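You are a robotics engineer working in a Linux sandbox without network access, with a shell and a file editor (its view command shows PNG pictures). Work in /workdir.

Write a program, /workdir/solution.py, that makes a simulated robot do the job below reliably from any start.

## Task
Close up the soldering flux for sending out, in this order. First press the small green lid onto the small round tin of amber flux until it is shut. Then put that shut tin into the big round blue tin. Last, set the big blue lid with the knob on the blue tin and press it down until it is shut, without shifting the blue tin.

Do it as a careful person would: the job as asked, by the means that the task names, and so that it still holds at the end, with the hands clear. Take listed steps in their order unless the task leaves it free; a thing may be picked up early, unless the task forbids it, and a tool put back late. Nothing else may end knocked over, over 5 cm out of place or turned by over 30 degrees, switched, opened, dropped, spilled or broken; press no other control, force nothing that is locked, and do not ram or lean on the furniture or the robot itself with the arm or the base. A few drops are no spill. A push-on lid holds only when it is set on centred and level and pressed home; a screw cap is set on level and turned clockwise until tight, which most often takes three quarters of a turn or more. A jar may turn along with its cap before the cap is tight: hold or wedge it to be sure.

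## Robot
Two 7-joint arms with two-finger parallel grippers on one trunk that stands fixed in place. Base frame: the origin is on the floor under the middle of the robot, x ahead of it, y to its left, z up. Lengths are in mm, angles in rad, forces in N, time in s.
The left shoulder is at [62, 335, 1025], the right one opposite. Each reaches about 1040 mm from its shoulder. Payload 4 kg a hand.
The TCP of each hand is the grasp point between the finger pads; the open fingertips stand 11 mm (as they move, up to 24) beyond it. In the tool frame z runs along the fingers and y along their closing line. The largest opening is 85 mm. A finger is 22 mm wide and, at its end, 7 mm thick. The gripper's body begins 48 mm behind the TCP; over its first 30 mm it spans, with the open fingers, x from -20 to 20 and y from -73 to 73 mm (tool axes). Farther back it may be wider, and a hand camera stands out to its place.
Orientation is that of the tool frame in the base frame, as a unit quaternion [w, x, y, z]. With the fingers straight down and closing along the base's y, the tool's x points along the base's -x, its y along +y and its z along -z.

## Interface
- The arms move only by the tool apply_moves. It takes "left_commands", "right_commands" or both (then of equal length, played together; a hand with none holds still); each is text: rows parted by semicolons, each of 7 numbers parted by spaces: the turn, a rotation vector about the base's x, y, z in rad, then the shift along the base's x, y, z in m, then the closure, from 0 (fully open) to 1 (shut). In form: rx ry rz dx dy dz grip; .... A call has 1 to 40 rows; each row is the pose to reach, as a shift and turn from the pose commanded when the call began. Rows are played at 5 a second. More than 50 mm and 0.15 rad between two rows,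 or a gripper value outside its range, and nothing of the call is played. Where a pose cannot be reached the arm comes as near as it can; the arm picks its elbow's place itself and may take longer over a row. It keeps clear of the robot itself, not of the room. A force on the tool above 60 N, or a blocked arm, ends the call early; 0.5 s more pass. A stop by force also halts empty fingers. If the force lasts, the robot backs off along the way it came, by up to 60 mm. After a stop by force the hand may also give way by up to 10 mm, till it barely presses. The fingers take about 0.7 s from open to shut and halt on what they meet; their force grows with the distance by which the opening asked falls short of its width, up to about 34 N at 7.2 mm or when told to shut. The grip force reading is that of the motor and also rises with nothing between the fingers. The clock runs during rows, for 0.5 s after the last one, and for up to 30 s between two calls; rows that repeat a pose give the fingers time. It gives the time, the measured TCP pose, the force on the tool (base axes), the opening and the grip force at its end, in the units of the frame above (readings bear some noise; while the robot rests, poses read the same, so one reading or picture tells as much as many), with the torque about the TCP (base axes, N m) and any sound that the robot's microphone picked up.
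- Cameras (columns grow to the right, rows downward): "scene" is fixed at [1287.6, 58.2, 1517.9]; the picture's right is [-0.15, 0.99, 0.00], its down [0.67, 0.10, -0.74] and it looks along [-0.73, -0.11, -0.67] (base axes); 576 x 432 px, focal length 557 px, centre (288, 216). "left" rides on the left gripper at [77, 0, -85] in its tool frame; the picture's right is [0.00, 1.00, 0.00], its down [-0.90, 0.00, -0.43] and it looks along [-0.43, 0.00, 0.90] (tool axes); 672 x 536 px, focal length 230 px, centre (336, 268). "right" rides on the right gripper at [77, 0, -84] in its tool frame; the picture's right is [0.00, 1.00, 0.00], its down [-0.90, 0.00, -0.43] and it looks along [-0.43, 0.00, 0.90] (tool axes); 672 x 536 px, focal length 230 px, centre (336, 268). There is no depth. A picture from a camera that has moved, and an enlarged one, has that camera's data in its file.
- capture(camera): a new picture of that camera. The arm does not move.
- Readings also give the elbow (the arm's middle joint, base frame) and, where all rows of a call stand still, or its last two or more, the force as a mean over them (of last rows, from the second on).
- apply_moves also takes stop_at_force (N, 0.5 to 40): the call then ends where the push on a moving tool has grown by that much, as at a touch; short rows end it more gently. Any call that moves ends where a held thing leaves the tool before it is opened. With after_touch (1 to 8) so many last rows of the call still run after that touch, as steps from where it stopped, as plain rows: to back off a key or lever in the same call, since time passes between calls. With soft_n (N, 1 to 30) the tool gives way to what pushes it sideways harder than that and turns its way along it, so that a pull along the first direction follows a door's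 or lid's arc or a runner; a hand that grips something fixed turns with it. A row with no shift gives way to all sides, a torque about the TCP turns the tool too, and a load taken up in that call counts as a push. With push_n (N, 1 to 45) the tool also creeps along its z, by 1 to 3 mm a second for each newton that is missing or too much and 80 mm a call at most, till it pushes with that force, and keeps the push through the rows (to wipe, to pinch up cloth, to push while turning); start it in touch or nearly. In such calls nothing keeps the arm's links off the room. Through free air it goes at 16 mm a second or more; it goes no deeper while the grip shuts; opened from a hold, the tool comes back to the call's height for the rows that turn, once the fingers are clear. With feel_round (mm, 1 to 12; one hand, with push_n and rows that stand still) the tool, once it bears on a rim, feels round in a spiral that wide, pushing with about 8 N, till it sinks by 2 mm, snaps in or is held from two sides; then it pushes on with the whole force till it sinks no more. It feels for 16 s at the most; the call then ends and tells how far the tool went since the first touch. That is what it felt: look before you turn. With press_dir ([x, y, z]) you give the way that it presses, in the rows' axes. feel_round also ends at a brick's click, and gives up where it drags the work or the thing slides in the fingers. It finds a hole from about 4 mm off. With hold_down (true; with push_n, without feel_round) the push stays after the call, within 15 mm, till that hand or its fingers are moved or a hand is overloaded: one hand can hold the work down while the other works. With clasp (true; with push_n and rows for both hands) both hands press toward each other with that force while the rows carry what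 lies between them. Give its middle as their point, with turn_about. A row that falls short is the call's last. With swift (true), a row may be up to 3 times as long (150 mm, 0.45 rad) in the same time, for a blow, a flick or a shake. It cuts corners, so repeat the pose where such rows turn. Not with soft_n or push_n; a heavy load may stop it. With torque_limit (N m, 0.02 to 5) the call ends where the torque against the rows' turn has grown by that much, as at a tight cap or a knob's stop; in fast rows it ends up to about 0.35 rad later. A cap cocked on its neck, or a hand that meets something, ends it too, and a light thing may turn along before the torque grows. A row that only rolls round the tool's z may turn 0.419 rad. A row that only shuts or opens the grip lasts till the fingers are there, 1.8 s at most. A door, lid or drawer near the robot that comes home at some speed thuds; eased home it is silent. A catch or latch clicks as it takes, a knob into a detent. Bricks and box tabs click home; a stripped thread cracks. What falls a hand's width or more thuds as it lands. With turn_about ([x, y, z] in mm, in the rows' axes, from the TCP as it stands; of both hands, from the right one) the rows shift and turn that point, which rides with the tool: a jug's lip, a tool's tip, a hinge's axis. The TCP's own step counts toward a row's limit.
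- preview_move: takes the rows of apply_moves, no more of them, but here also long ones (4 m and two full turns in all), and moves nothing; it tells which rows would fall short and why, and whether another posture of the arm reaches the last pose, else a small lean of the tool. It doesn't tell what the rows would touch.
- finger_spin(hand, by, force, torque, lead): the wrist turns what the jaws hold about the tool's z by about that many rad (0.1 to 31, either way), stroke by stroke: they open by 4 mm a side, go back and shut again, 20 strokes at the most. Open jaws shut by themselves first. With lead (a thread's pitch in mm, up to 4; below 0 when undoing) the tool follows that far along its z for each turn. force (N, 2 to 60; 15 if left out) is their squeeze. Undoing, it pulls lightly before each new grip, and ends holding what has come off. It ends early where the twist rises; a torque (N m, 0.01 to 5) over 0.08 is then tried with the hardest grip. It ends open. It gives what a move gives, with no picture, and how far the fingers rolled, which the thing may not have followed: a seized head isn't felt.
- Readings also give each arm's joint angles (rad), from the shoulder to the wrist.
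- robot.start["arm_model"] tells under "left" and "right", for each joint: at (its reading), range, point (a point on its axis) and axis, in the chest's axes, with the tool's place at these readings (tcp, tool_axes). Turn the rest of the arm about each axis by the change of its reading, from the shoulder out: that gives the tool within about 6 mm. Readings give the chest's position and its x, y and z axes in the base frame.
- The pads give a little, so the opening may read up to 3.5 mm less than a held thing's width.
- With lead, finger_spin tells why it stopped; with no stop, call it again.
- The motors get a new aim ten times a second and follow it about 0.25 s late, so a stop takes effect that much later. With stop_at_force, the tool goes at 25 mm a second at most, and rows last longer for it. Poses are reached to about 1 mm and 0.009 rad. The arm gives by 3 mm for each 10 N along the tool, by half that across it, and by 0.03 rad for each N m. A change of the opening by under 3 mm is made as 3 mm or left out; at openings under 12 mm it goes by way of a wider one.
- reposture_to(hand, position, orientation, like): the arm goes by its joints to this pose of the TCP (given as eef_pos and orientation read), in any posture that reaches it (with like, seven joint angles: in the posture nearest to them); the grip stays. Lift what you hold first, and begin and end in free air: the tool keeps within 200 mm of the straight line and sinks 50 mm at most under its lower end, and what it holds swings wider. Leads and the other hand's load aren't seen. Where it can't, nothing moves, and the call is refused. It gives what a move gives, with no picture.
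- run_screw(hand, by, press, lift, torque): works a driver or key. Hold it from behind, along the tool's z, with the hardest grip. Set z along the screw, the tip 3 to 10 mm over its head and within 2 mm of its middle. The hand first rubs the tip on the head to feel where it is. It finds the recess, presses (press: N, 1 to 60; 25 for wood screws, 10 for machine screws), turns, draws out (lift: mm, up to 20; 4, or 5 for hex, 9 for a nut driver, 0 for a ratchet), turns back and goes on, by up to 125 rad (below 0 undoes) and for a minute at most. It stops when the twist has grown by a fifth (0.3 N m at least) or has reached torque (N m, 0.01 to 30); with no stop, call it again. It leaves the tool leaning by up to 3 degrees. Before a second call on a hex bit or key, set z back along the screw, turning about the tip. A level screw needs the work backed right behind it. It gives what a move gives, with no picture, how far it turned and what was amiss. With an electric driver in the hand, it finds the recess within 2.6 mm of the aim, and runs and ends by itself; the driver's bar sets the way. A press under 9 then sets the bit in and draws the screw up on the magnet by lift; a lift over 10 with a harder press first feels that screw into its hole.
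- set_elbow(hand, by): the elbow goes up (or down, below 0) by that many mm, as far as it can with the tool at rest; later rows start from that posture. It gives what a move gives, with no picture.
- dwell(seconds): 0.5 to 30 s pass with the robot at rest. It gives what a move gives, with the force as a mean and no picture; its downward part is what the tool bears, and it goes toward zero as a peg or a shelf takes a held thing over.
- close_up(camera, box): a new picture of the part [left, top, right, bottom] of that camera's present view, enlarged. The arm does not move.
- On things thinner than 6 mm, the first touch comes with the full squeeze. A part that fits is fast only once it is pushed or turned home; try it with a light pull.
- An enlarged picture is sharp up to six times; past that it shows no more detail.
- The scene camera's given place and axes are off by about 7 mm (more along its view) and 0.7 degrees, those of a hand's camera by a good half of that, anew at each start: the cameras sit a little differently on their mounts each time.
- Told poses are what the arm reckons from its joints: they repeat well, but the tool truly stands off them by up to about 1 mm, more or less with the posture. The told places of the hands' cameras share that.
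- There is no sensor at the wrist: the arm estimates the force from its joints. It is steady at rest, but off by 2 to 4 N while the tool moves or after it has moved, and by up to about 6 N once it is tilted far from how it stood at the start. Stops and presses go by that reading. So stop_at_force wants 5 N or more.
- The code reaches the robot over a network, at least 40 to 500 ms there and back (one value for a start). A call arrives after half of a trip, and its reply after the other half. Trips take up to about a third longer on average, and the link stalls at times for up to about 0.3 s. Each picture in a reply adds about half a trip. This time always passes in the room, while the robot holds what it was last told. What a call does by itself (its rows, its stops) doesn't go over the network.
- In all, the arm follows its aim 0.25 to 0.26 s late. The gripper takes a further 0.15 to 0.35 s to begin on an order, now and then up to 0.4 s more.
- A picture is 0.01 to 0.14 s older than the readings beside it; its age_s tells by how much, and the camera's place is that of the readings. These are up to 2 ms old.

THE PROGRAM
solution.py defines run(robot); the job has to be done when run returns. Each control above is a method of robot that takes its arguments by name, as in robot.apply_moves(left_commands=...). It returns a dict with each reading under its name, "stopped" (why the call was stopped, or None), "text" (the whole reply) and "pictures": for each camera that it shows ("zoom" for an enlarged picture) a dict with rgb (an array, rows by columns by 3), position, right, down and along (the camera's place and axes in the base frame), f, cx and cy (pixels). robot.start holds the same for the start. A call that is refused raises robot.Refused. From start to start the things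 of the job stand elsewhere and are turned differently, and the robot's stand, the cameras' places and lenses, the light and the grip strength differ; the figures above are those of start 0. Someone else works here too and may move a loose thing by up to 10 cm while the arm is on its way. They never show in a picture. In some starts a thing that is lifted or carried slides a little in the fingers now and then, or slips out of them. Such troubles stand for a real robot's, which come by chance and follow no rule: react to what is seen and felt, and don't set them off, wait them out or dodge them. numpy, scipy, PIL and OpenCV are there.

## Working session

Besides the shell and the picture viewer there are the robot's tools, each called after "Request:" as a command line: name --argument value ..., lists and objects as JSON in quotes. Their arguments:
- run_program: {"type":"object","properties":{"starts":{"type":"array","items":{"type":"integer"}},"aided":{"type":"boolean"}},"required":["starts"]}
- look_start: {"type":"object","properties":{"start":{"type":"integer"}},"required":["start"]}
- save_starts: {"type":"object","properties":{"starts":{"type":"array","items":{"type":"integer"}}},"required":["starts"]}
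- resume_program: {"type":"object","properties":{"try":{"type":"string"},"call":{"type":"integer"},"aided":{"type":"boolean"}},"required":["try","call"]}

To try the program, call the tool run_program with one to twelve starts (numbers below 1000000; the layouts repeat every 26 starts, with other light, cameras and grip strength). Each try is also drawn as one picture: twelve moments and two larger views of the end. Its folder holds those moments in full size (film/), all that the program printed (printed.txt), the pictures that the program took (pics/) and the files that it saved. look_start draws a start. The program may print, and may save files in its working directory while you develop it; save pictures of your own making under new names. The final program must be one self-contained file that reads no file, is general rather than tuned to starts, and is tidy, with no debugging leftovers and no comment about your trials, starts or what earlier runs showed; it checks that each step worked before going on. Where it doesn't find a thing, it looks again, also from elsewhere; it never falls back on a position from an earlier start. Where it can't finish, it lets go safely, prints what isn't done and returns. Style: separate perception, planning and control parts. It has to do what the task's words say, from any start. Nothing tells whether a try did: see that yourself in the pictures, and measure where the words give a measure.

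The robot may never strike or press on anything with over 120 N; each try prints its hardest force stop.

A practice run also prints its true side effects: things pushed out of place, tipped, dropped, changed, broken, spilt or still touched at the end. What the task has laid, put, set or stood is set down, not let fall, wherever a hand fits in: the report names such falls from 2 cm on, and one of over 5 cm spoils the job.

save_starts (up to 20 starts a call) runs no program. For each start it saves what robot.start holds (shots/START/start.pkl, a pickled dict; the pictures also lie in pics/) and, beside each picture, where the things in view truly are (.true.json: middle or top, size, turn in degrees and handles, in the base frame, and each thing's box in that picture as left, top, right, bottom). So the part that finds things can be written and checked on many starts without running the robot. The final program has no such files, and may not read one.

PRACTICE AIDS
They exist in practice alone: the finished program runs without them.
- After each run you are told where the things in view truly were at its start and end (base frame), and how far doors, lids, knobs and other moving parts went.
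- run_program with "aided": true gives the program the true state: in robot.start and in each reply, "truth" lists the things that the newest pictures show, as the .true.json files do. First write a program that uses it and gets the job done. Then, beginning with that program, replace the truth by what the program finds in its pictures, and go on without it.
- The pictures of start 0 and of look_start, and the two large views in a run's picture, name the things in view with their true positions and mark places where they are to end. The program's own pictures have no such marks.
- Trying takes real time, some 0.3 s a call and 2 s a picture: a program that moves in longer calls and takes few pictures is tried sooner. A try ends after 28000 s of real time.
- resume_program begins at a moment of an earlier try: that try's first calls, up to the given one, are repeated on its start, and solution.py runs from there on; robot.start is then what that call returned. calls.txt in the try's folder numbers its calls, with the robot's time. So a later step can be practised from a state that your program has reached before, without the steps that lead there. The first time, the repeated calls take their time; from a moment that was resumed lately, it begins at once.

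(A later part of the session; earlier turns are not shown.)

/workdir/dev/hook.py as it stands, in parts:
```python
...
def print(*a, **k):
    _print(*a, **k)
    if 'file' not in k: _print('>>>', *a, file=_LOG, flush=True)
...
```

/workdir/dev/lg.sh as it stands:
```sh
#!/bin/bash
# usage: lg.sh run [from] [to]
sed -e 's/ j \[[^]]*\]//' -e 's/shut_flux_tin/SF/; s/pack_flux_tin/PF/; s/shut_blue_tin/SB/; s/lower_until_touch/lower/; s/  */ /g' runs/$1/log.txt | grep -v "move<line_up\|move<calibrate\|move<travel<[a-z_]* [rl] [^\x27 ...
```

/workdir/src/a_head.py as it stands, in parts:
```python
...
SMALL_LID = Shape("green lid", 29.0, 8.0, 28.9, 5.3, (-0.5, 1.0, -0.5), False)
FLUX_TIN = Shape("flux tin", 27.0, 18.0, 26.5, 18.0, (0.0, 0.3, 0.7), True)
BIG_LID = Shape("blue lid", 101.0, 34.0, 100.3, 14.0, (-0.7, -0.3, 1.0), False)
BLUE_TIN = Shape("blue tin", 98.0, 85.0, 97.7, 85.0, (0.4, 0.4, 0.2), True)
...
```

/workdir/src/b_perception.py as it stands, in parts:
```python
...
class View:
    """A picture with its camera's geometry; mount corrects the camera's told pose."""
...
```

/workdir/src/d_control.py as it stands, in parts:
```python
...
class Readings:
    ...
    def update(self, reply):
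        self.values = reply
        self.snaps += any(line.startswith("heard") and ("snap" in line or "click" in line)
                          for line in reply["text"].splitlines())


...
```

View /workdir/runs/010_start1/film.png

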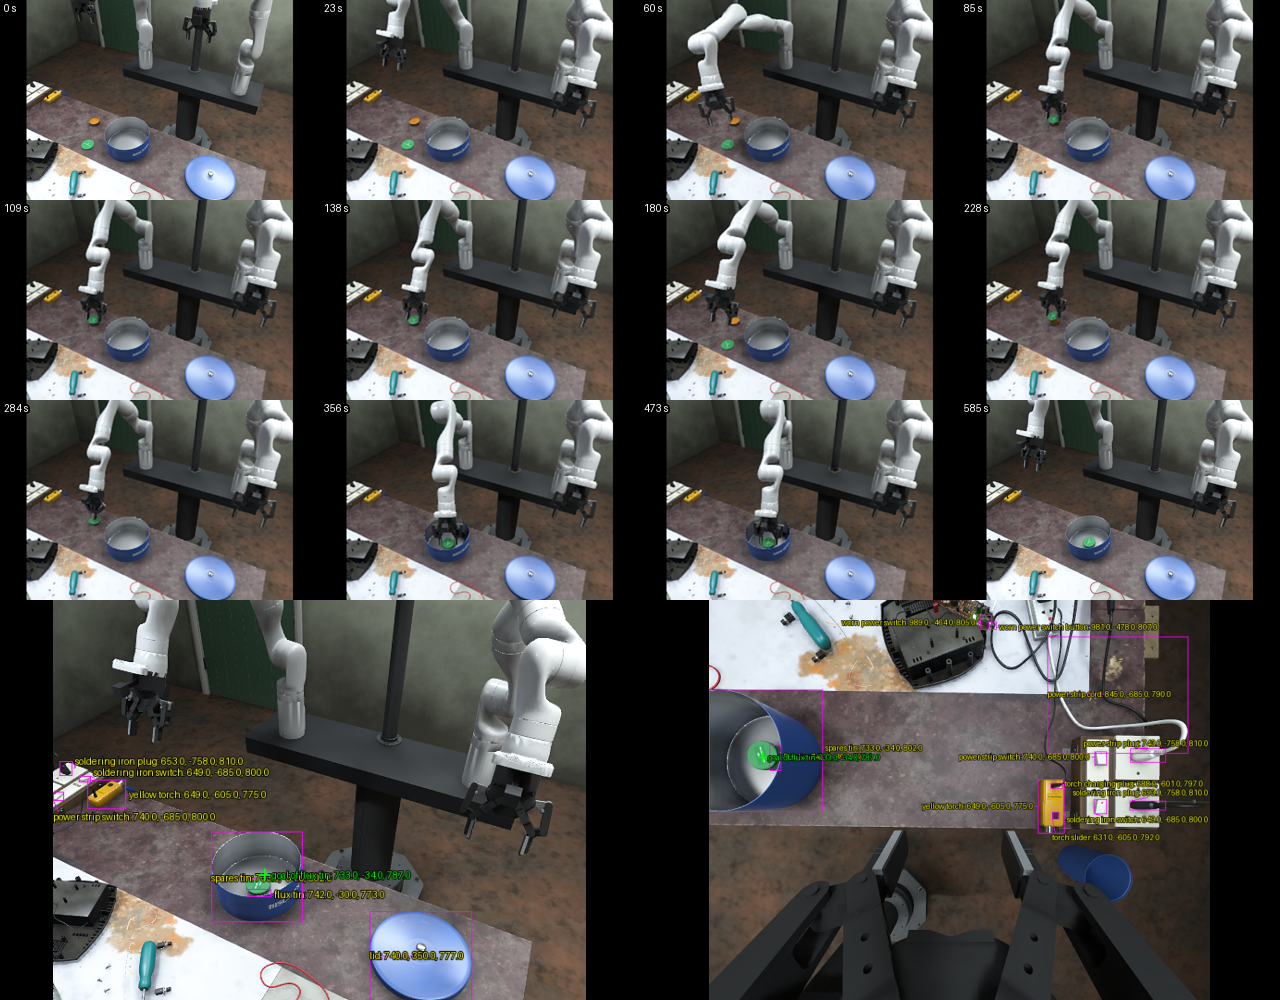

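```bash
cd /workdir && dev/lg.sh 010_start1 110 150; echo; echo ==== 2; dev/lg.sh 010_start2 1 125
```

```text
#221 t353 move<take<PF r [746.3, -32.1, 786.7] F [-0.3, 0.6, 0.3] w 68.8 
 see check_load<take<PF green lid [748.5 -29.96 775.93] tilt 0.0 sup 0.77 err [-0.5 1.04 -0.07] truetilt 0
#227 t361 move<travel<PF r [706.9, -53.7, 831.9] F [0.4, 0.7, -0.7] w 57.7 
#228 t363 move<travel<PF r [708.9, -52.2, 804.3] F [0.9, 1.4, 2.2] w 57.7 
#231 t369 move<travel<PF r [746.6, -32.8, 885.5] F [-2.3, -0.5, -0.6] w 57.7 
 see look<PF blue tin [738.85 -35.32 759.95] tilt 0.0 sup 0.59 err [-0.15 0.68 0.45] truetilt 0
 see check_load<PF green lid [748.28 -31.3 874.98] tilt 0.0 sup 0.87 err [-0.72 0.7 -0.02] truetilt 0
#236 t377 lower<PF r [746.2, -33.2, 786.4] F [1.1, 0.1, 0.8] w 57.7 ['touch']
>>> Setback: the flux tin does not stand in the blue tin.
#241 t385 recover<<module> r [745.9, -33.1, 919.9] F [1.3, -1.1, 1.9] w 69.8 
 see look<approach<take green lid [748.34 -31.43 773.66] tilt 0.0 sup 1.00 err [-0.66 0.57 -2.34] truetilt 0
#245 t390 move<travel<approach r [745.8, -32.3, 964.5] F [1.4, 0.2, 0.5] w 69.8 
#246 t393 move<travel<approach r [745.7, -31.7, 824.0] F [-0.2, -0.5, 1.2] w 69.8 
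 see look<approach<take green lid [748.5 -31.34 775.33] tilt 0.0 sup 1.00 err [-0.5 0.66 -0.67] truetilt 0
#249 t396 move<approach<take r [745.7, -31.9, 810.9] F [-1.1, 1.6, 1.8] w 69.8 
#250 t400 lower<take<PF r [746.0, -32.6, 783.4] F [-0.4, -0.3, 2.2] w 69.8 ['touch']
#251 t401 move<take<PF r [745.6, -32.1, 786.0] F [0.5, -0.4, 0.3] w 69.8 
 see check_load<take<PF green lid [747.98 -29.94 775.83] tilt 0.0 sup 0.81 err [-0.02 1.06 -0.17] truetilt 0
#257 t410 move<travel<PF r [704.6, -49.8, 824.0] F [0.1, 1.0, -2.2] w 58.3 
#258 t412 move<travel<PF r [705.5, -49.6, 802.7] F [1.6, -1.4, 4.0] w 58.3 
#261 t417 move<travel<PF r [743.2, -33.1, 884.8] F [1.0, -1.7, -0.6] w 58.3 
 see look<PF blue tin [737.35 -35.31 759.71] tilt 0.0 sup 0.59 err [-0.65 0.69 0.21] truetilt 0
 see check_load<PF green lid [745.52 -31.2 874.81] tilt 0.0 sup 0.93 err [-0.48 0.8 -0.19] truetilt 0
#266 t425 lower<PF r [744.3, -33.5, 786.2] F [0.1, -0.9, -0.1] w 58.3 ['touch']
>>> Setback: the flux tin does not stand in the blue tin.
#271 t433 recover<<module> r [743.1, -33.7, 919.7] F [1.3, 0.4, 0.2] w 69.1 
 see look<approach<take green lid [746.09 -32.16 773.82] tilt 0.0 sup 1.00 err [-0.91 0.84 -2.18] truetilt 0
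#275 t438 move<travel<approach r [744.5, -32.3, 964.9] F [-0.9, 0.7, -2.0] w 69.1 
#276 t441 move<travel<approach r [743.5, -33.1, 824.2] F [0.6, 0.6, -1.2] w 69.1 
 see look<approach<take green lid [746.33 -31.83 775.21] tilt 0.0 sup 1.00 err [-0.67 1.17 -0.79] truetilt 0
#279 t444 move<approach<take r [744.0, -32.8, 810.3] F [0.0, -1.1, -0.2] w 69.1 
#280 t448 lower<take<PF r [744.2, -32.0, 783.3] F [-0.8, 0.6, 1.2] w 69.1 ['touch']
#281 t449 move<take<PF r [743.8, -32.4, 785.9] F [-0.6, -0.3, -0.7] w 69.1 
 see check_load<take<PF green lid [745.86 -30.74 775.91] tilt 0.0 sup 0.81 err [-0.14 0.26 -0.09] truetilt 0
#287 t458 move<travel<PF r [701.6, -46.8, 831.9] F [1.2, 0.9, -3.1] w 58.3 
#288 t460 move<travel<PF r [703.2, -48.0, 802.9] F [1.5, -1.4, 3.9] w 58.3 
#291 t465 move<travel<PF r [742.5, -33.8, 884.6] F [-0.1, 0.2, -0.3] w 58.3 
 see look<PF blue tin [735.65 -34.69 759.44] tilt 0.0 sup 0.59 err [-0.35 0.31 -0.06] truetilt 0
 see check_load<PF green lid [744.71 -31.84 875. ] tilt 0.0 sup 0.89 err [-0.29 1.16 0. ] truetilt 0
#296 t473 lower<PF r [743.1, -33.2, 786.1] F [0.2, 0.8, 0.7] w 58.3 ['touch']
>>> Setback: the flux tin does not stand in the blue tin.

==== 2
 mount (array([ 0.53, -0.13, -0.11]), array([-0.45, -4.28, 6.17]))
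 see look<search<<module> blue tin [728.69 27.74 759.85] tilt 0.0 sup 0.89 err [ 0.69 -0.26 0.35] truetilt 0
 see look<search<SF green lid [ 830.74 -250.31 759.91] tilt 0.0 sup 1.00 err [ 0.74 -0.31 -0.09] truetilt 0
 see look<SF flux tin [ 811.4 -386.24 760.61] tilt 0.0 sup 0.88 err [ 0.4 -0.24 0.61] truetilt 0
 see look<approach<take green lid [ 830.72 -250.31 759.83] tilt 0.0 sup 1.00 err [ 0.72 -0.31 -0.17] truetilt 0
#26 t59 move<travel<approach r [831.0, -250.3, 919.7] F [1.3, 1.1, -1.9] w 69.1 
#27 t61 move<travel<approach r [831.0, -250.3, 824.6] F [1.7, 0.5, -1.0] w 69.1 
 see look<approach<take green lid [ 830.68 -250.34 760.45] tilt 0.0 sup 1.00 err [ 0.68 -0.34 0.45] truetilt 0
#30 t64 move<approach<take r [831.3, -250.3, 796.0] F [0.8, 1.5, -1.6] w 69.1 
#31 t66 lower<take<SF r [830.8, -249.9, 780.0] F [0.7, 1.3, 0.3] w 69.1 ['touch']
#32 t68 move<take<SF r [831.0, -250.1, 782.5] F [0.7, 0.9, -1.5] w 69.1 
 see check_load<take<SF green lid [ 830.9 -250.27 760.75] tilt 0.0 sup 0.93 err [ 0.9 -0.27 0.75] truetilt 0
#37 t76 move<travel<set_on r [766.9, -383.0, 809.5] F [1.4, -0.3, -0.9] w 58.9 
 see look<set_on<SF flux tin [ 811.68 -386.62 760.7 ] tilt 0.0 sup 0.81 err [ 0.68 -0.62 0.7 ] truetilt 0
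#40 t79 move<set_on<SF r [811.8, -386.3, 809.2] F [2.1, 0.4, -2.0] w 58.9 
 see check_load<set_on<SF green lid [ 811.4 -386.2 786.8] tilt 0.0 sup 0.93 err [ 0.4 -0.2 0.8] truetilt 0
 lined up err [ 0.31 -0.07 -0.3 ]
#51 t94 lower<set_on<SF r [811.6, -386.8, 796.0] F [2.2, -0.6, 0.3] w 58.3 ['touch']
 see look<SF green lid [ 811.26 -386.6 774.01] tilt 0.0 sup 1.00 err [ 0.26 -0.6 1.01] truetilt 0
 see look<approach<press_home green lid [ 811.24 -386.58 773.98] tilt 0.0 sup 1.00 err [ 0.24 -0.58 0.98] truetilt 0
#60 t106 move<travel<approach r [811.5, -386.6, 853.4] F [1.2, 1.1, -2.8] w 0.0 
 see look<approach<press_home green lid [ 811.15 -386.61 773.7 ] tilt 0.0 sup 0.72 err [ 0.15 -0.61 0.7 ] truetilt 0
#63 t109 move<approach<press_home r [811.2, -386.0, 816.3] F [1.5, 0.0, -0.3] w 0.0 
#64 t111 lower<press_home<SF r [811.7, -386.9, 808.0] F [0.7, 0.6, -0.2] w 0.0 ['touch']
#65 t113 push<press<press_home r [810.9, -386.0, 807.5] F [1.2, 0.0, 9.0] w 0.0 10 
#66 t115 push<press<press_home r [810.5, -386.4, 806.5] F [1.0, 0.3, 17.3] w 0.0 17 ['heard: snap']
#67 t118 push<press<press_home r [810.3, -386.4, 806.4] F [-0.3, 0.5, 25.0] w 0.0 24 
#68 t120 push<press<press_home r [810.7, -386.4, 806.9] F [0.9, 0.5, 4.0] w 0.0 2 
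#69 t122 press<press_home<SF r [809.2, -386.5, 815.4] F [1.2, 0.2, -3.0] w 0.0 
 see look<approach<take green lid [ 811.14 -386.26 772.58] tilt 0.0 sup 0.72 err [ 0.14 -0.26 0.58] truetilt 0
#74 t128 move<travel<approach r [809.5, -385.6, 853.0] F [0.1, 0.4, -2.1] w 68.8 
#75 t130 move<travel<approach r [809.4, -385.7, 824.4] F [0.5, -0.5, -1.0] w 68.8 
 see look<approach<take green lid [ 811.17 -386.41 772.89] tilt 0.0 sup 1.00 err [ 0.17 -0.41 0.89] truetilt 0
#78 t133 move<approach<take r [808.9, -386.4, 808.0] F [0.2, 0.9, 0.4] w 68.8 
#79 t136 lower<take<PF r [810.1, -386.1, 780.2] F [-0.6, -0.1, -0.5] w 69.1 ['touch']
#80 t138 move<take<PF r [810.0, -386.2, 782.3] F [-0.6, 0.2, -1.5] w 69.1 
 see check_load<take<PF green lid [ 810.58 -386.66 773.1 ] tilt 0.0 sup 0.91 err [ 0.58 -0.66 1.1 ] truetilt 0
#85 t145 move<travel<PF r [765.0, -383.2, 796.7] F [0.6, -0.4, -1.2] w 58.3 
 see look<PF flux tin [ 905.3 -282.9 761.69] tilt 8.6 sup 0.40 err [140.3 100.1 -11.31] truetilt 0
>>> Setback: the flux tin did not come up with its lid.
#88 t147 recover<<module> r [765.0, -383.3, 796.5] F [0.7, -0.6, -1.1] w 58.3 
#89 t149 move<travel<recover r [810.6, -385.9, 797.2] F [-0.9, 1.0, -2.1] w 58.3 
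#90 t152 lower<recover r [810.8, -386.8, 782.7] F [0.6, -0.1, -1.2] w 58.0 ['touch']
 see look<SF green lid [ 811.86 -386.89 772.18] tilt 0.0 sup 1.00 err [0.86 0.11 0.18] truetilt 0
 see look<approach<press_home green lid [ 811.85 -386.96 772.21] tilt 0.0 sup 1.00 err [0.85 0.04 0.21] truetilt 0
#99 t164 move<travel<approach r [811.3, -386.9, 919.9] F [1.8, 0.1, -3.2] w 0.0 
#100 t166 move<travel<approach r [812.0, -386.9, 851.4] F [1.6, 0.2, 0.0] w 0.0 
 see look<approach<press_home green lid [ 811.75 -387. 772.53] tilt 0.0 sup 0.72 err [0.75 0. 0.53] truetilt 0
#103 t169 move<approach<press_home r [811.7, -386.9, 814.6] F [1.0, 0.3, -0.7] w 0.0 
#104 t171 lower<press_home<SF r [812.5, -387.2, 807.1] F [0.7, 0.7, 1.0] w 0.0 ['touch']
#105 t173 push<press<press_home r [811.5, -387.0, 806.3] F [-0.6, 1.0, 10.6] w 0.0 10 
#106 t175 push<press<press_home r [811.2, -386.9, 806.1] F [1.2, 0.3, 17.1] w 0.0 17 
#107 t177 push<press<press_home r [811.0, -386.9, 806.0] F [-1.2, -0.1, 24.6] w 0.0 24 
#108 t179 push<press<press_home r [810.7, -386.6, 806.2] F [-1.2, 0.4, 32.6] w 0.0 31 
#109 t182 push<press<press_home r [811.3, -387.2, 807.1] F [0.2, 0.8, 2.4] w 0.0 38 ['stopped in row 7 (right hand): the arm was blocked; the commanded pose is now the me
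#110 t184 push<press<press_home r [811.3, -387.1, 807.0] F [1.3, 0.9, 1.9] w 0.0 2 
#111 t186 press<press_home<SF r [810.9, -387.1, 817.6] F [1.1, 1.3, -2.1] w 0.0 
>>> No snap was heard from the green lid; lifting it will show whether it holds.
 see look<approach<take green lid [ 812.02 -386.83 772.51] tilt 0.0 sup 0.72 err [0.02 0.17 0.51] truetilt 0
#116 t193 move<travel<approach r [809.8, -386.3, 851.8] F [0.9, -0.6, -1.3] w 69.7 
#117 t194 move<travel<approach r [810.1, -387.2, 824.8] F [1.6, 0.2, -0.3] w 69.7 
 see look<approach<take green lid [ 812.12 -386.69 772.65] tilt 0.0 sup 1.00 err [0.12 0.31 0.65] truetilt 0
#120 t197 move<approach<take r [810.2, -386.5, 808.4] F [1.8, 0.4, -0.1] w 69.7 
#121 t201 lower<take<PF r [811.0, -386.5, 781.4] F [1.1, 2.2, 0.2] w 64.8 ['touch']
#122 t202 move<take<PF r [811.0, -386.6, 783.0] F [1.1, 1.5, -2.3] w 68.8 
 see check_load<take<PF green lid [ 812.44 -386.84 772.92] tilt 0.0 sup 0.89 err [0.44 0.16 0.92] truetilt 0
#127 t209 move<travel<PF r [765.6, -384.0, 796.6] F [1.1, 0.3, -2.7] w 58.0 
 see look<PF flux tin [ 905.5 -282.75 761.55] tilt 8.5 sup 0.40 err [138.5 101.25 -11.45] truetilt 0
>>> Setback: the flux tin did not come up with its lid.
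#130 t211 recover<<module> r [765.7, -383.9, 796.5] F [1.0, 0.3, -2.9] w 58.0 
#131 t213 move<travel<recover r [810.8, -386.5, 796.5] F [0.4, 0.4, -1.3] w 58.0 
#132 t216 lower<recover r [811.8, -386.9, 783.1] F [0.8, -0.7, -0.2] w 58.0 ['touch']
 see look<SF green lid [ 813.28 -387.02 772.27] tilt 0.0 sup 1.00 err [ 0.28 -0.02 0.27] truetilt 0
 see look<approach<press_home green lid [ 813.28 -387.04 772.22] tilt 0.0 sup 1.00 err [ 0.28 -0.04 0.22] truetilt 0
#141 t228 move<travel<approach r [813.6, -387.2, 920.1] F [0.9, 1.0, -0.7] w 0.0 
#142 t230 move<travel<approach r [813.2, -386.9, 851.7] F [1.8, -0.2, 0.1] w 0.0 
 see look<approach<press_home green lid [ 813.24 -387.1 772.29] tilt 0.0 sup 0.72 err [ 0.24 -0.1 0.29] truetilt 0
#145 t233 move<approach<press_home r [813.3, -387.3, 814.1] F [1.2, -0.1, 0.6] w 0.0 
#146 t235 lower<press_home<SF r [814.5, -387.2, 807.0] F [0.4, 1.1, -0.5] w 0.0 ['touch']
#147 t237 push<press<press_home r [813.2, -386.9, 806.6] F [0.7, 1.1, 10.4] w 0.0 10 
#148 t240 push<press<press_home r [813.0, -386.8, 806.4] F [0.5, 1.2, 17.1] w 0.0 17 
#149 t242 push<press<press_home r [812.8, -386.8, 806.3] F [-0.2, 1.5, 24.7] w 0.0 24 
#150 t244 push<press<press_home r [812.7, -386.9, 806.4] F [-0.4, 1.1, 32.1] w 0.0 31 
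#151 t246 push<press<press_home r [813.4, -387.2, 806.9] F [-0.5, 0.7, 1.3] w 0.0 38 ['stopped in row 7 (right hand): the arm was blocked; the commanded pose is now the m
#152 t248 push<press<press_home r [813.3, -387.2, 806.9] F [1.7, 1.1, 1.4] w 0.0 2 
#153 t251 press<press_home<SF r [812.8, -387.1, 815.9] F [1.0, 0.4, -2.5] w 0.0 
>>> No snap was heard from the green lid; lifting it will show whether it holds.
 see look<approach<take green lid [ 814.48 -387.41 772.48] tilt 0.0 sup 0.72 err [ 0.48 -0.41 0.48] truetilt 0
#158 t257 move<travel<approach r [811.7, -386.8, 852.7] F [0.3, 0.0, -1.5] w 68.8 
#159 t259 move<travel<approach r [811.8, -387.2, 825.1] F [1.1, 0.2, -0.3] w 68.8 
 see look<approach<take green lid [ 814.43 -387.46 772.67] tilt 0.0 sup 1.00 err [ 0.43 -0.46 0.67] truetilt 0
#162 t262 move<approach<take r [812.3, -387.9, 808.9] F [1.5, 1.7, -0.4] w 68.8 
#163 t265 lower<take<PF r [812.1, -386.7, 780.3] F [0.8, 0.1, 0.9] w 69.1 ['touch']
#164 t267 move<take<PF r [812.1, -386.9, 782.4] F [1.7, 0.2, -0.3] w 68.8 
 see check_load<take<PF green lid [ 814.9 -387.54 773.05] tilt 0.0 sup 0.86 err [ 0.9 -0.54 1.05] truetilt 0
#169 t274 move<travel<PF r [767.2, -384.2, 796.7] F [1.5, -0.6, -2.0] w 58.0 
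#172 t285 move<travel<PF r [732.7, 30.6, 884.3] F [2.2, 0.3, -3.4] w 58.0 
 see look<PF blue tin [728.43 28. 759.98] tilt 0.0 sup 0.63 err [0.43 0. 0.48] truetilt 0
 see check_load<PF green lid [735.08 31.4 873.96] tilt 0.0 sup 0.89 err [0.08 0.4 0.96] truetilt 0
#177 t293 lower<PF r [732.8, 30.9, 787.6] F [1.6, 1.6, -1.6] w 58.0 ['touch']
>>> Setback: the flux tin does not stand in the blue tin.
#182 t301 recover<<module> r [733.3, 30.5, 919.9] F [1.8, 0.8, -2.4] w 69.7 
 see look<approach<take green lid [735.01 30.91 774.48] tilt 0.0 sup 1.00 err [ 0.01 -0.09 -1.52] truetilt 0
#186 t306 move<travel<approach r [732.6, 29.9, 964.7] F [0.9, 1.9, -2.0] w 69.7 
#187 t308 move<travel<approach r [732.5, 30.4, 824.2] F [0.6, 0.6, -0.2] w 69.7 
 see look<approach<take green lid [735.14 30.73 775.64] tilt 0.0 sup 1.00 err [ 0.14 -0.27 -0.36] truetilt 0
#190 t311 move<approach<take r [732.4, 29.8, 811.0] F [0.3, 0.2, -0.7] w 69.7 
#191 t315 lower<take<PF r [732.6, 30.2, 785.6] F [-2.3, 1.1, 2.6] w 63.5 ['touch']
>>> Setback: the fingers did not come down round the green lid.
#192 t316 recover<<module> r [732.3, 29.5, 784.1] F [0.1, 2.1, -0.2] w 69.7 
 see look<approach<take green lid [735.03 30.65 774.95] tilt 0.0 sup 1.00 err [ 0.03 -0.35 -1.05] truetilt 0
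#197 t323 move<travel<approach r [732.2, 29.6, 918.3] F [0.0, 1.3, -3.1] w 69.1 
#198 t325 move<travel<approach r [732.7, 29.7, 822.8] F [0.3, 0.2, -0.6] w 69.1 
 see look<approach<take green lid [735.26 30.92 775.96] tilt 0.0 sup 1.00 err [ 0.26 -0.08 -0.04] truetilt 0
#201 t328 move<approach<take r [732.0, 29.9, 809.6] F [1.2, 1.0, 0.8] w 69.1 
#202 t332 lower<take<PF r [733.2, 30.1, 784.0] F [1.1, 0.5, 0.4] w 69.7 ['touch']
>>> Setback: the fingers did not come down round the green lid.
#203 t333 recover<<module> r [732.3, 29.6, 784.1] F [1.7, 0.8, -1.4] w 69.7 
 see look<approach<take green lid [735.13 30.83 774.93] tilt 0.0 sup 1.00 err [ 0.13 -0.17 -1.07] truetilt 0
#208 t340 move<travel<approach r [732.2, 29.6, 919.5] F [1.1, 0.6, -3.9] w 69.1 
#209 t342 move<travel<approach r [732.4, 30.4, 823.9] F [1.8, 0.1, -2.4] w 69.1 
 see look<approach<take green lid [735.29 30.86 775.81] tilt 0.0 sup 1.00 err [ 0.29 -0.14 -0.19] truetilt 0
#212 t345 move<approach<take r [732.1, 29.4, 810.8] F [0.6, 0.3, -0.3] w 69.1 
#213 t349 lower<take<PF r [732.9, 29.9, 783.8] F [-0.4, 0.6, 0.6] w 69.7 ['touch']
>>> Setback: the fingers did not come down round the green lid.
```

```bash
cd /workdir && for s in 3 7; do echo ==== $s; dev/lg.sh 010_start$s | grep -v "look<approach\|move<travel<approach\|move<approach\|move<take\|move<set_on\|move<travel<set_on [^\x27]*$\|push<press.* \(2\|10\) $\|press<press_home<S. " ; done
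```

```text
==== 3
 mount (array([ 0.57, -0.1 , -0.21]), array([3.12, 4.28, 3.75]))
 see look<search<<module> blue tin [726.93 62.55 758.16] tilt 0.0 sup 0.90 err [-1.07 -1.45 -1.34] truetilt 0
 see look<search<SF green lid [ 828.36 -251.14 758.4 ] tilt 0.0 sup 1.00 err [-1.64 -1.14 -1.6 ] truetilt 0
 see look<SF flux tin [ 906.84 -268.64 769.46] tilt 19.4 sup 0.43 err [ 124.84 -133.64 9.46] truetilt 0
#31 t75 lower<take<SF r [829.4, -251.4, 778.6] F [0.2, 0.6, 1.6] w 69.8 ['touch']
 see check_load<take<SF green lid [ 828.79 -251.8 759.28] tilt 0.0 sup 0.95 err [-1.21 -0.8 -0.72] truetilt 0
#37 t84 move<travel<set_on r [861.7, -271.6, 816.2] F [-1.3, 0.3, -1.1] w 58.9 
#38 t86 move<travel<set_on r [862.5, -272.3, 808.5] F [-0.9, -0.2, 0.6] w 58.9 
 see look<set_on<SF flux tin [ 912.08 -269.2 760.25] tilt 24.0 sup 0.39 err [ 130.08 -134.2 0.25] truetilt 0
 see check_load<set_on<SF green lid [ 911.27 -269.49 786.99] tilt 0.0 sup 0.92 err [-1.73 -0.49 -1.01] truetilt 0
 lined up err [ 0.19 0.11 -0.21]
#46 t99 lower<set_on<SF r [912.7, -269.1, 785.1] F [1.0, -0.8, -2.2] w 58.9 
#48 t103 move<travel<set_on r [867.7, -272.7, 808.9] F [0.5, 1.3, -1.1] w 58.3 
 see look<set_on<SF flux tin [ 912.01 -270.78 765.74] tilt 27.2 sup 0.40 err [ 130.01 -135.78 5.74] truetilt 0
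 see check_load<set_on<SF green lid [ 910.24 -271.13 786.39] tilt 0.0 sup 0.91 err [-1.76 -1.13 -0.61] truetilt 1
 lined up err [-0.07 -0.15 0.19]
#56 t117 lower<set_on<SF r [913.2, -270.2, 785.3] F [0.6, 0.7, -0.5] w 58.3 
#59 t123 move<travel<set_on r [868.5, -274.0, 817.9] F [1.6, 0.2, -1.2] w 58.3 
#60 t124 move<travel<set_on r [868.1, -274.2, 809.1] F [0.4, 0.6, -0.6] w 58.3 
 see look<set_on<SF flux tin [ 911.81 -271.07 766.1 ] tilt 27.4 sup 0.40 err [ 129.81 -136.07 6.1 ] truetilt 0
 see check_load<set_on<SF green lid [ 911.38 -270.75 787. ] tilt 0.0 sup 0.91 err [-1.62 -0.75 -1. ] truetilt 1
 lined up err [0.17 0.02 0.3 ]
#68 t137 lower<set_on<SF r [913.3, -270.6, 785.3] F [0.6, 0.4, -0.1] w 58.3 
#71 t143 move<travel<set_on r [868.5, -274.5, 818.2] F [0.0, -0.1, -1.8] w 58.3 
#72 t145 move<travel<set_on r [868.4, -274.1, 808.7] F [-0.3, 0.8, -1.2] w 58.3 
 see look<set_on<SF flux tin [ 912. -271.1 765.82] tilt 27.4 sup 0.38 err [ 130. -136.1 5.82] truetilt 0
 see check_load<set_on<SF green lid [ 911.39 -271.63 787.26] tilt 0.0 sup 0.92 err [-1.61 -0.63 -0.74] truetilt 1
 lined up err [ 0.4 0.46 -0.34]
#86 t168 lower<set_on<SF r [913.7, -270.3, 784.8] F [0.0, 1.0, -0.5] w 58.3 
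#89 t174 move<travel<set_on r [868.8, -273.7, 816.9] F [1.4, 0.0, -0.3] w 58.3 
#90 t175 move<travel<set_on r [868.3, -273.8, 808.6] F [-0.6, -0.6, 1.3] w 58.3 
 see look<set_on<SF flux tin [ 911.89 -271.08 766.13] tilt 27.5 sup 0.38 err [ 129.89 -136.08 6.13] truetilt 0
 see check_load<set_on<SF green lid [ 911.13 -271.64 786.21] tilt 0.0 sup 0.90 err [-1.87 -0.64 -0.79] truetilt 0
 lined up err [-0.16 0.03 -0.39]
#101 t194 lower<set_on<SF r [913.6, -270.3, 785.6] F [0.0, 1.1, 0.8] w 58.0 
>>> Setback: the green lid did not go onto the flux tin.
#103 t197 recover<<module> r [914.0, -270.6, 809.5] F [-0.3, -1.2, -1.3] w 58.0 
#105 t202 move<travel<recover r [829.8, -251.2, 817.7] F [1.4, 0.2, -1.4] w 58.0 
#106 t203 move<travel<recover r [829.8, -251.3, 796.0] F [0.7, 0.2, -0.5] w 58.0 
#107 t206 lower<recover r [830.8, -250.8, 781.7] F [-0.4, 0.3, 0.7] w 58.0 ['touch']
 see look<SF green lid [ 828.46 -252.08 758.43] tilt 0.0 sup 1.00 err [-1.54 -1.08 -1.57] truetilt 0
 see look<SF flux tin [ 907.16 -269.14 779.09] tilt 26.0 sup 0.42 err [ 125.16 -134.14 19.09] truetilt 0
#122 t229 lower<take<SF r [829.3, -251.9, 778.8] F [-1.6, 1.1, 0.2] w 69.1 ['touch']
 see check_load<take<SF green lid [ 828.5 -252.22 759.19] tilt 0.0 sup 0.94 err [-1.5 -1.22 -0.81] truetilt 0
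#128 t239 move<travel<set_on r [862.5, -272.4, 825.1] F [-0.3, 0.5, -0.9] w 58.3 
#129 t241 move<travel<set_on r [862.3, -272.4, 808.9] F [0.8, 0.0, -1.0] w 58.3 
>>> Setback: the flux tin is no longer where it was.
#131 t243 recover<<module> r [862.3, -272.4, 808.9] F [0.8, -0.2, -1.2] w 58.3 
#133 t247 move<travel<recover r [828.9, -251.6, 824.7] F [0.9, -0.1, -1.1] w 58.3 
#134 t249 move<travel<recover r [828.9, -251.6, 795.7] F [0.3, 0.3, -0.6] w 58.3 
#135 t252 lower<recover r [828.6, -251.4, 781.6] F [0.6, 1.1, 0.3] w 58.3 ['touch']
 see look<SF green lid [ 828.27 -251.96 758.55] tilt 0.0 sup 1.00 err [-1.73 -0.96 -1.45] truetilt 0
 see look<SF flux tin [ 907.03 -268.99 778.91] tilt 25.5 sup 0.41 err [ 125.03 -133.99 18.91] truetilt 0
#150 t275 lower<take<SF r [829.4, -252.0, 778.8] F [-1.3, 0.0, 1.4] w 69.1 ['touch']
 see check_load<take<SF green lid [ 828.38 -252.47 759.24] tilt 0.0 sup 0.95 err [-1.62 -1.47 -0.76] truetilt 0
#156 t285 move<travel<set_on r [862.8, -272.1, 824.8] F [-0.6, 0.2, -2.3] w 58.3 
#157 t286 move<travel<set_on r [863.1, -272.1, 809.1] F [-0.4, 0.8, 0.5] w 58.3 
>>> Setback: the flux tin is no longer where it was.
#159 t289 recover<<module> r [863.1, -272.1, 809.2] F [-0.6, 0.7, 0.5] w 58.3 
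#161 t293 move<travel<recover r [829.1, -251.9, 825.8] F [1.3, -1.3, -0.8] w 58.3 
#162 t295 move<travel<recover r [829.5, -252.2, 796.3] F [-1.4, 0.5, 0.8] w 58.3 
#163 t298 lower<recover r [829.6, -251.6, 781.5] F [0.3, 0.4, 0.9] w 58.3 ['touch']
 see look<SF green lid [ 828.62 -252.32 758.41] tilt 0.0 sup 1.00 err [-1.38 -1.32 -1.59] truetilt 0
 see look<SF flux tin [ 780.82 -136.98 759.89] tilt 0.0 sup 0.43 err [-1.18 -1.98 -0.11] truetilt 0
#178 t320 lower<take<SF r [829.6, -252.0, 778.8] F [-1.0, 0.8, 0.8] w 69.8 ['touch']
 see check_load<take<SF green lid [ 828.78 -252.74 759.33] tilt 0.0 sup 0.94 err [-1.22 -1.74 -0.67] truetilt 0
#184 t331 move<travel<set_on r [737.3, -148.3, 809.3] F [0.8, -0.2, 0.0] w 58.3 
 see look<set_on<SF flux tin [ 780.62 -136.37 759.28] tilt 0.0 sup 0.80 err [-1.38 -1.37 -0.72] truetilt 0
 see check_load<set_on<SF green lid [ 779.9 -135.97 786.68] tilt 0.0 sup 0.95 err [-1.1 -0.97 -0.32] truetilt 1
 lined up err [ 0.19 -0.1 0.48]
#192 t343 lower<set_on<SF r [781.8, -135.8, 794.9] F [1.0, -0.4, 1.6] w 58.0 ['touch']
 see look<SF green lid [ 780.46 -136.51 772.63] tilt 0.0 sup 1.00 err [-1.54 -1.51 -0.37] truetilt 0
#205 t364 lower<press_home<SF r [780.8, -136.5, 806.9] F [-0.2, -0.5, 2.4] w 0.0 ['touch']
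#207 t368 push<press<press_home r [779.8, -136.6, 806.2] F [-0.4, 0.1, 17.2] w 0.0 17 
#208 t370 push<press<press_home r [779.8, -136.6, 804.8] F [-0.2, -0.6, 24.5] w 0.0 24 ['heard: snap']
#220 t392 lower<take<PF r [777.7, -137.0, 778.5] F [-0.3, -0.6, 3.0] w 69.8 ['touch']
 see check_load<take<PF green lid [ 779.62 -137.08 771.61] tilt 0.0 sup 0.97 err [-1.38 -1.08 -0.39] truetilt 0
#226 t402 move<travel<PF r [734.7, -149.7, 795.5] F [0.2, -0.2, -0.8] w 58.0 
#229 t411 move<travel<PF r [732.2, 65.9, 885.0] F [0.5, 0.4, -0.2] w 58.0 
 see look<PF blue tin [726.74 62.36 758.69] tilt 0.0 sup 0.58 err [-1.26 -1.64 -0.81] truetilt 0
 see check_load<PF green lid [733.64 66.57 874.62] tilt 0.0 sup 0.92 err [-1.36 -1.43 -0.38] truetilt 0
#234 t420 lower<PF r [732.8, 65.4, 785.4] F [-1.3, 0.9, 1.7] w 58.0 ['touch']
 see look<PF green lid [733.96 65.95 773.96] tilt 0.0 sup 1.00 err [-1.04 -2.05 -2.04] truetilt 0
 mount (array([ 0.16, -0.2 , -0.19]), array([ 0.81, -0.48, -0.52]))
 see look<search<SB blue lid [739.8 299.81 757.96] tilt 0.0 sup 1.00 err [-0.2 -0.19 -2.04] truetilt 0
#260 t477 lower<take<SB l [735.9, 300.0, 802.3] F [-0.2, 1.0, -1.1] w 46.5 ['touch']
 see check_load<take<SB blue lid [739.46 299.66 759.13] tilt 0.0 sup 0.69 err [-0.54 -0.34 -0.87] truetilt 0
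>>> Setback: the left hand was stopped on its way (stopped in row 10 (left hand): the held thing left the tool; the commanded pose is now the measured one).
#266 t486 recover<<module> l [735.5, 300.2, 898.2] F [-1.1, 0.2, -3.3] w 10.5 
 see look<search<SB blue lid [739.64 296.91 758.3 ] tilt 0.0 sup 0.88 err [-0.36 -0.09 -1.7 ] truetilt 0
#279 t508 lower<take<SB l [735.6, 297.3, 802.3] F [-0.4, -0.3, 0.1] w 46.5 ['touch']
 see check_load<take<SB blue lid [739. 296.82 758.95] tilt 0.0 sup 0.70 err [-1. -0.18 -1.05] truetilt 0
#285 t519 move<travel<set_on l [730.8, 203.7, 899.3] F [0.3, -0.3, -2.7] w 21.1 
 see look<set_on<SB blue tin [727.64 63.15 758.59] tilt 0.0 sup 0.70 err [-0.36 -0.85 -0.91] truetilt 0
 see check_load<set_on<SB blue lid [727.94 63.09 853.69] tilt 0.0 sup 0.69 err [-0.06 0.09 -0.31] truetilt 0
 lined up err [-0.1 -0.06 -0.31]
#296 t540 lower<set_on<SB l [724.4, 65.2, 876.8] F [-0.9, 0.0, -0.4] w 21.1 ['touch']
 see look<SB<<module> blue lid [727.85 63.39 830.88] tilt 0.0 sup 0.82 err [-0.15 -0.61 -1.12] truetilt 0
#309 t559 lower<press_home<SB l [727.0, 63.3, 892.1] F [-0.5, 0.6, -1.2] w 0.0 ['touch']
#311 t564 push<press<press_home l [726.8, 63.6, 891.9] F [-2.1, 0.8, 18.5] w 0.0 17 
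#312 t566 push<press<press_home l [726.5, 63.7, 891.9] F [0.0, 0.4, 25.0] w 0.0 24 
 see look<SB<<module> blue lid [728.05 63.23 830.8 ] tilt 0.0 sup 0.72 err [ 0.05 0.23 -1.2 ] truetilt 0
>>> All three steps are done.
==== 7
 mount (array([-0.46, 0.16, -0.37]), array([ 3.27, 4.35, -1.81]))
 see look<search<<module> blue tin [692.53 -9.06 759.01] tilt 0.0 sup 0.89 err [-0.47 0.94 -0.49] truetilt 0
 see look<SF green lid [ 780.31 -199.96 759.03] tilt 0.0 sup 1.00 err [ 0.31 0.04 -0.97] truetilt 0
 see look<search<SF flux tin [ 596.55 -195.98 760.08] tilt 0.0 sup 1.00 err [-0.45 1.02 0.08] truetilt 0
#31 t68 lower<take<SF r [780.6, -199.4, 778.5] F [-1.4, -1.5, 2.9] w 69.2 ['touch']
 see check_load<take<SF green lid [ 779.6 -198.78 759.94] tilt 0.0 sup 1.00 err [-0.4 1.22 -0.06] truetilt 0
#37 t77 move<travel<set_on r [649.6, -204.3, 808.6] F [1.2, -0.1, -1.3] w 46.2 ['stopped in row 12 (right hand): the held thing left the tool; the commanded pose is now t
>>> Setback: the right hand was stopped on its way (stopped in row 12 (right hand): the held thing left the tool; the commanded pose is now the measured one).
#38 t78 recover<<module> r [649.5, -204.2, 808.6] F [0.8, -0.4, -1.1] w 46.2 
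 see look<SF green lid [ 697.77 -200.42 759.29] tilt 0.0 sup 1.00 err [-0.23 1.58 -0.71] truetilt 0
 see look<SF flux tin [ 596.73 -195.98 760.2 ] tilt 0.0 sup 1.00 err [-0.27 1.02 0.2 ] truetilt 0
#53 t98 lower<take<SF r [698.0, -200.6, 778.7] F [-2.7, -1.6, 1.4] w 69.2 ['touch']
 see check_load<take<SF green lid [ 697.23 -200.15 760.04] tilt 0.0 sup 0.98 err [-0.77 0.85 0.04] truetilt 0
#59 t108 move<travel<set_on r [553.7, -207.1, 808.9] F [2.1, 0.3, 1.3] w 58.5 
 see look<set_on<SF flux tin [ 596.52 -195.81 759.93] tilt 0.0 sup 0.79 err [-0.48 1.19 -0.07] truetilt 0
 see check_load<set_on<SF green lid [ 596.5 -195.27 786.52] tilt 0.0 sup 0.99 err [-0.5 1.73 -0.48] truetilt 0
 lined up err [ 0.08 -0.05 0.62]
#70 t122 lower<set_on<SF r [597.3, -196.1, 796.9] F [-0.4, -1.8, 0.1] w 58.5 ['touch']
 see look<SF green lid [ 596.89 -196.01 773.17] tilt 0.0 sup 1.00 err [-0.11 0.99 0.17] truetilt 0
#83 t139 lower<press_home<SF r [596.4, -196.2, 807.0] F [0.2, -2.0, 2.0] w 0.0 ['touch']
#85 t144 push<press<press_home r [596.4, -196.2, 806.3] F [-1.7, -2.1, 17.7] w 0.0 17 
#86 t146 push<press<press_home r [595.7, -196.3, 804.9] F [-0.4, -1.9, 25.8] w 0.0 24 ['heard: snap']
#98 t166 lower<take<PF r [594.2, -196.0, 778.6] F [0.1, -0.5, 3.5] w 69.6 ['touch']
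 see check_load<take<PF green lid [ 596.13 -195.54 772.34] tilt 0.0 sup 0.90 err [-0.87 1.46 0.34] truetilt 0
#104 t174 move<travel<PF r [550.4, -207.9, 795.3] F [1.2, 1.1, -1.5] w 58.1 
#107 t183 move<travel<PF r [698.2, -7.0, 884.2] F [-0.9, -1.6, -0.4] w 58.1 
 see look<PF blue tin [692.25 -9.15 759.37] tilt 0.0 sup 0.58 err [-0.75 0.85 -0.13] truetilt 0
 see check_load<PF green lid [699.78 -5.68 874.94] tilt 0.0 sup 0.93 err [-0.22 1.32 -0.06] truetilt 0
#112 t190 lower<PF r [698.3, -6.3, 785.6] F [-0.7, -0.8, 1.9] w 58.1 ['touch']
 see look<PF green lid [700.3 -5.19 774.72] tilt 0.0 sup 1.00 err [-0.7 0.81 -1.28] truetilt 0
 mount (array([ 0.16, 0.02, -0.54]), array([ 1.43, -0.97, -5.84]))
 see look<search<SB blue lid [689.96 350.13 759.38] tilt 0.0 sup 0.98 err [-0.04 0.13 -0.62] truetilt 0
#138 t240 lower<take<SB l [685.9, 350.3, 801.8] F [-1.4, 0.4, 1.7] w 46.2 ['touch']
 see check_load<take<SB blue lid [689.39 350.43 760.3 ] tilt 0.0 sup 0.70 err [-0.61 0.43 0.3 ] truetilt 0
#144 t249 move<travel<set_on l [685.9, 322.3, 898.6] F [0.9, 1.7, 0.0] w 10.4 ['stopped in row 5 (left hand): the held thing left the tool; the commanded pose is now the 
>>> Setback: the left hand was stopped on its way (stopped in row 5 (left hand): the held thing left the tool; the commanded pose is now the measured one).
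#145 t250 recover<<module> l [686.0, 322.5, 898.6] F [1.2, 2.3, 0.5] w 10.4 
 see look<search<SB blue lid [671.07 340.18 759.3 ] tilt 0.0 sup 0.86 err [-0.93 0.18 -0.7 ] truetilt 0
#158 t269 lower<take<SB l [667.1, 340.0, 801.9] F [0.1, 1.6, 0.1] w 46.2 ['touch']
 see check_load<take<SB blue lid [670.98 340.33 759.96] tilt 0.0 sup 0.71 err [-0.02 0.33 -0.04] truetilt 0
#164 t282 move<travel<set_on l [680.0, 131.8, 898.0] F [0.6, 0.3, -2.6] w 20.7 
 see look<set_on<SB blue tin [693. -10.02 759.46] tilt 0.0 sup 0.71 err [-0. -0.02 -0.04] truetilt 0
 see check_load<set_on<SB blue lid [692.59 -9.38 853.91] tilt 0.0 sup 0.70 err [-0.41 1.62 -0.09] truetilt 0
 lined up err [0.29 0.14 0.81]
#178 t304 lower<set_on<SB l [689.6, -8.6, 876.3] F [0.4, 0.5, 2.1] w 20.7 ['touch']
 see look<SB<<module> blue lid [692.73 -9.77 831.82] tilt 0.0 sup 0.82 err [-0.27 1.23 -0.18] truetilt 0
#191 t320 lower<press_home<SB l [692.0, -9.9, 891.5] F [-0.4, -0.9, 2.4] w 0.0 ['touch']
#193 t325 push<press<press_home l [691.8, -9.8, 891.4] F [-0.8, -1.3, 17.5] w 0.0 17 
#194 t327 push<press<press_home l [691.5, -9.7, 891.3] F [-1.1, -0.4, 25.5] w 0.0 24 
 see look<SB<<module> blue lid [693.04 -9.78 831.74] tilt 0.0 sup 0.72 err [ 0.04 1.22 -0.26] truetilt 0
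>>> All three steps are done.
```

```bash
cd /workdir && for s in 4 5; do echo ==== $s; dev/lg.sh 010_start$s | grep "lined\|lower<set_on\|check_load<set_on\|look<set_on\|>>>\|snap\|look<S" ; done; grep -h snap runs/010_start[37]/log.txt | cut -c1-150
cat > dev/seen.py <<'EOF'
import pickle, sys, numpy as np, cv2
sys.path.insert(0,'/workdir')
exec(''.join(open('/workdir/src/'+f).read() for f in ('a_head.py','b_perception.py','c_planning.py')))
np.set_printoptions(precision=2, suppress=True, linewidth=200)
SH={s.name:s for s in (SMALL_LID,FLUX_TIN,BIG_LID,BLUE_TIN)}
def mk(d):
    v=View.__new__(View); v.__dict__.update(d); return v
def load(run):
    out=pickle.load(open(f'/workdir/runs/{run}/seen.pkl','rb'))
    for e in out: e['view']=mk(e['view']); e['wide']=mk(e['wide']); e['shape']=SH[e['shape']]
    return out
def sheet(imgs,path,cols=3,w=560):
    imgs=[cv2.resize(i,(w,int(w*i.shape[0]/i.shape[1])),interpolation=cv2.INTER_AREA) for i in imgs]
    while len(imgs)%cols: imgs.append(np.zeros_like(imgs[0]))
    cv2.imwrite(path,np.vstack([np.hstack(imgs[i:i+cols]) for i in range(0,len(imgs),cols)])[...,::-1])
EOF
python3 - <<'EOF'
exec(open('/workdir/dev/seen.py').read())
S=load('010_start3')
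F=[e for e in S if e['shape'] is FLUX_TIN]
print([(e['n'],e['who']) for e in F])
S1=load('010_start1'); F1=[e for e in S1 if e['shape'] is FLUX_TIN]
print([(e['n'],e['who']) for e in F1])
sheet([F[0]['wide'].rgb,F[0]['view'].rgb,F[-2]['view'].rgb,F[-1]['view'].rgb,F1[6]['wide'].rgb,F1[6]['view'].rgb],'/workdir/dev/o.png')
EOF
```

```text
==== 4
 see look<SF flux tin [ 804.47 -196.46 759.9 ] tilt 0.0 sup 0.98 err [ 0.47 -0.46 -0.1 ] truetilt 0
 see look<set_on<SF flux tin [ 804.47 -196.23 759.96] tilt 0.0 sup 0.80 err [ 0.47 -0.23 -0.04] truetilt 0
 see check_load<set_on<SF green lid [ 804.16 -196.17 786.48] tilt 0.0 sup 0.95 err [ 0.16 -0.17 -0.52] truetilt 0
 lined up err [ 0.05 -0.24 -0.12]
#45 t84 lower<set_on<SF r [805.5, -195.9, 795.8] F [0.0, -1.0, 1.6] w 58.0 ['touch']
 see look<SF green lid [ 805.01 -195.83 773.02] tilt 0.0 sup 1.00 err [1.01 0.17 0.02] truetilt 0
#61 t108 push<press<press_home r [804.0, -195.6, 805.9] F [-2.2, -0.5, 25.4] w 0.0 24 ['heard: snap']
 see look<set_on<SB blue tin [682.69 -29.3 759.65] tilt 0.0 sup 0.70 err [ 0.69 -1.3 0.15] truetilt 0
 see check_load<set_on<SB blue lid [682.11 -28.42 853.88] tilt 0.0 sup 0.70 err [ 0.11 -0.42 0.88] truetilt 0
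 lined up err [ 0.12 -0.33 -0.12]
#133 t230 lower<set_on<SB l [679.5, -27.3, 877.1] F [-1.4, 0.0, 0.4] w 20.8 ['touch']
 see look<SB<<module> blue lid [683.13 -28.92 832.21] tilt 0.0 sup 0.82 err [ 1.13 -0.92 0.21] truetilt 0
 see look<SB<<module> blue lid [682.91 -28.93 832.01] tilt 0.0 sup 0.71 err [ 0.91 -0.93 0.01] truetilt 0
>>> All three steps are done.
==== 5
 see look<SF flux tin [ 960.85 -265.55 766.33] tilt 19.7 sup 0.42 err [149.85 91.45 6.33] truetilt 0
>>> Setback: the green lid cannot be brought there level.
 see look<SF green lid [ 880.54 -249.52 760.94] tilt 0.0 sup 1.00 err [ 0.54 -0.52 0.94] truetilt 0
 see look<set_on<SF flux tin [ 811.59 -356.85 761.5 ] tilt 0.0 sup 0.80 err [0.59 0.15 1.5 ] truetilt 0
 see check_load<set_on<SF green lid [ 811.68 -357.2 786.68] tilt 0.0 sup 0.91 err [ 0.68 -0.2 1.68] truetilt 0
 lined up err [0.39 0.26 0.38]
#77 t118 lower<set_on<SF r [811.6, -356.0, 800.7] F [-1.6, 1.6, -0.1] w 58.9 ['touch']
 see look<set_on<SF flux tin [ 811.63 -356.52 761.68] tilt 0.0 sup 0.80 err [0.63 0.48 1.68] truetilt 0
 see check_load<set_on<SF green lid [ 811.57 -355.76 786.99] tilt 0.0 sup 0.92 err [0.57 0.24 1.99] truetilt 0
 lined up err [-0.5 -0.03 0.39]
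#95 t141 lower<set_on<SF r [812.2, -357.0, 796.0] F [-2.9, 0.1, 1.5] w 58.9 ['touch']
 see look<SF green lid [ 812.16 -356.82 774.94] tilt 0.0 sup 1.00 err [0.16 0.18 1.94] truetilt 0
#110 t160 push<press<press_home r [811.8, -356.3, 806.3] F [-1.7, -0.3, 16.4] w 0.0 17 ['heard: snap']
 see look<set_on<SB blue tin [759.62 31.71 760.15] tilt 0.0 sup 0.71 err [ 0.62 -1.29 0.65] truetilt 0
 see check_load<set_on<SB blue lid [760.03 31.87 853.46] tilt 0.0 sup 0.69 err [ 0.03 -1.13 1.46] truetilt 0
 lined up err [ 0.3 0.57 -1.04]
#183 t280 lower<set_on<SB l [756.7, 34.0, 877.2] F [0.3, 0.2, 1.2] w 21.2 ['touch']
 see look<SB<<module> blue lid [759.71 31.85 832.79] tilt 0.0 sup 0.84 err [ 0.71 -1.15 0.79] truetilt 0
 see look<SB<<module> blue lid [759.78 31.77 832.39] tilt 0.0 sup 0.72 err [ 0.78 -1.23 0.39] truetilt 0
>>> All three steps are done.
#208 t370 push<press<press_home r [779.8, -136.6, 804.8] F [-0.2, -0.6, 24.5] w 0.0 j [1.2, 0.0, 0.5, -0.0] 24 ['heard: snap']
#297 t542 set_opening<let_go<set_on l [724.4, 65.2, 876.8] F [0.0, -0.3, -1.2] w 45.9 j [1.3, -0.1, 0.6, 0.1]  ['heard: snap']
#86 t146 push<press<press_home r [595.7, -196.3, 804.9] F [-0.4, -1.9, 25.8] w 0.0 j [2.0, -0.1, 0.1, 0.1] 24 ['heard: snap']
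#179 t306 set_opening<let_go<set_on l [689.6, -8.6, 876.3] F [0.5, 0.4, 0.9] w 46.2 j [1.2, -0.0, 0.6, 0.0]  ['heard: snap']
[(22, 'look<shut_flux_tin'), (40, 'look<set_on<shut_flux_tin'), (50, 'look<set_on<shut_flux_tin'), (62, 'look<set_on<shut_flux_tin'), (74, 'look<set_on<shut_flux_tin'), (92, 'look<set_on<shut_flux_tin'), (114, 'look<shut_flux_tin'), (142, 'look<shut_flux_tin'), (170, 'look<shut_flux_tin'), (186, 'look<set_on<shut_flux_tin')]
[(22, 'look<search<shut_flux_tin'), (39, 'look<set_on<shut_flux_tin'), (52, 'look<set_on<shut_flux_tin'), (68, 'look<set_on<shut_flux_tin'), (76, 'look<set_on<shut_flux_tin'), (86, 'look<set_on<shut_flux_tin'), (110, 'look<shut_flux_tin'), (126, 'look<set_on<shut_flux_tin'), (139, 'look<set_on<shut_flux_tin'), (147, 'look<set_on<shut_flux_tin')]
```

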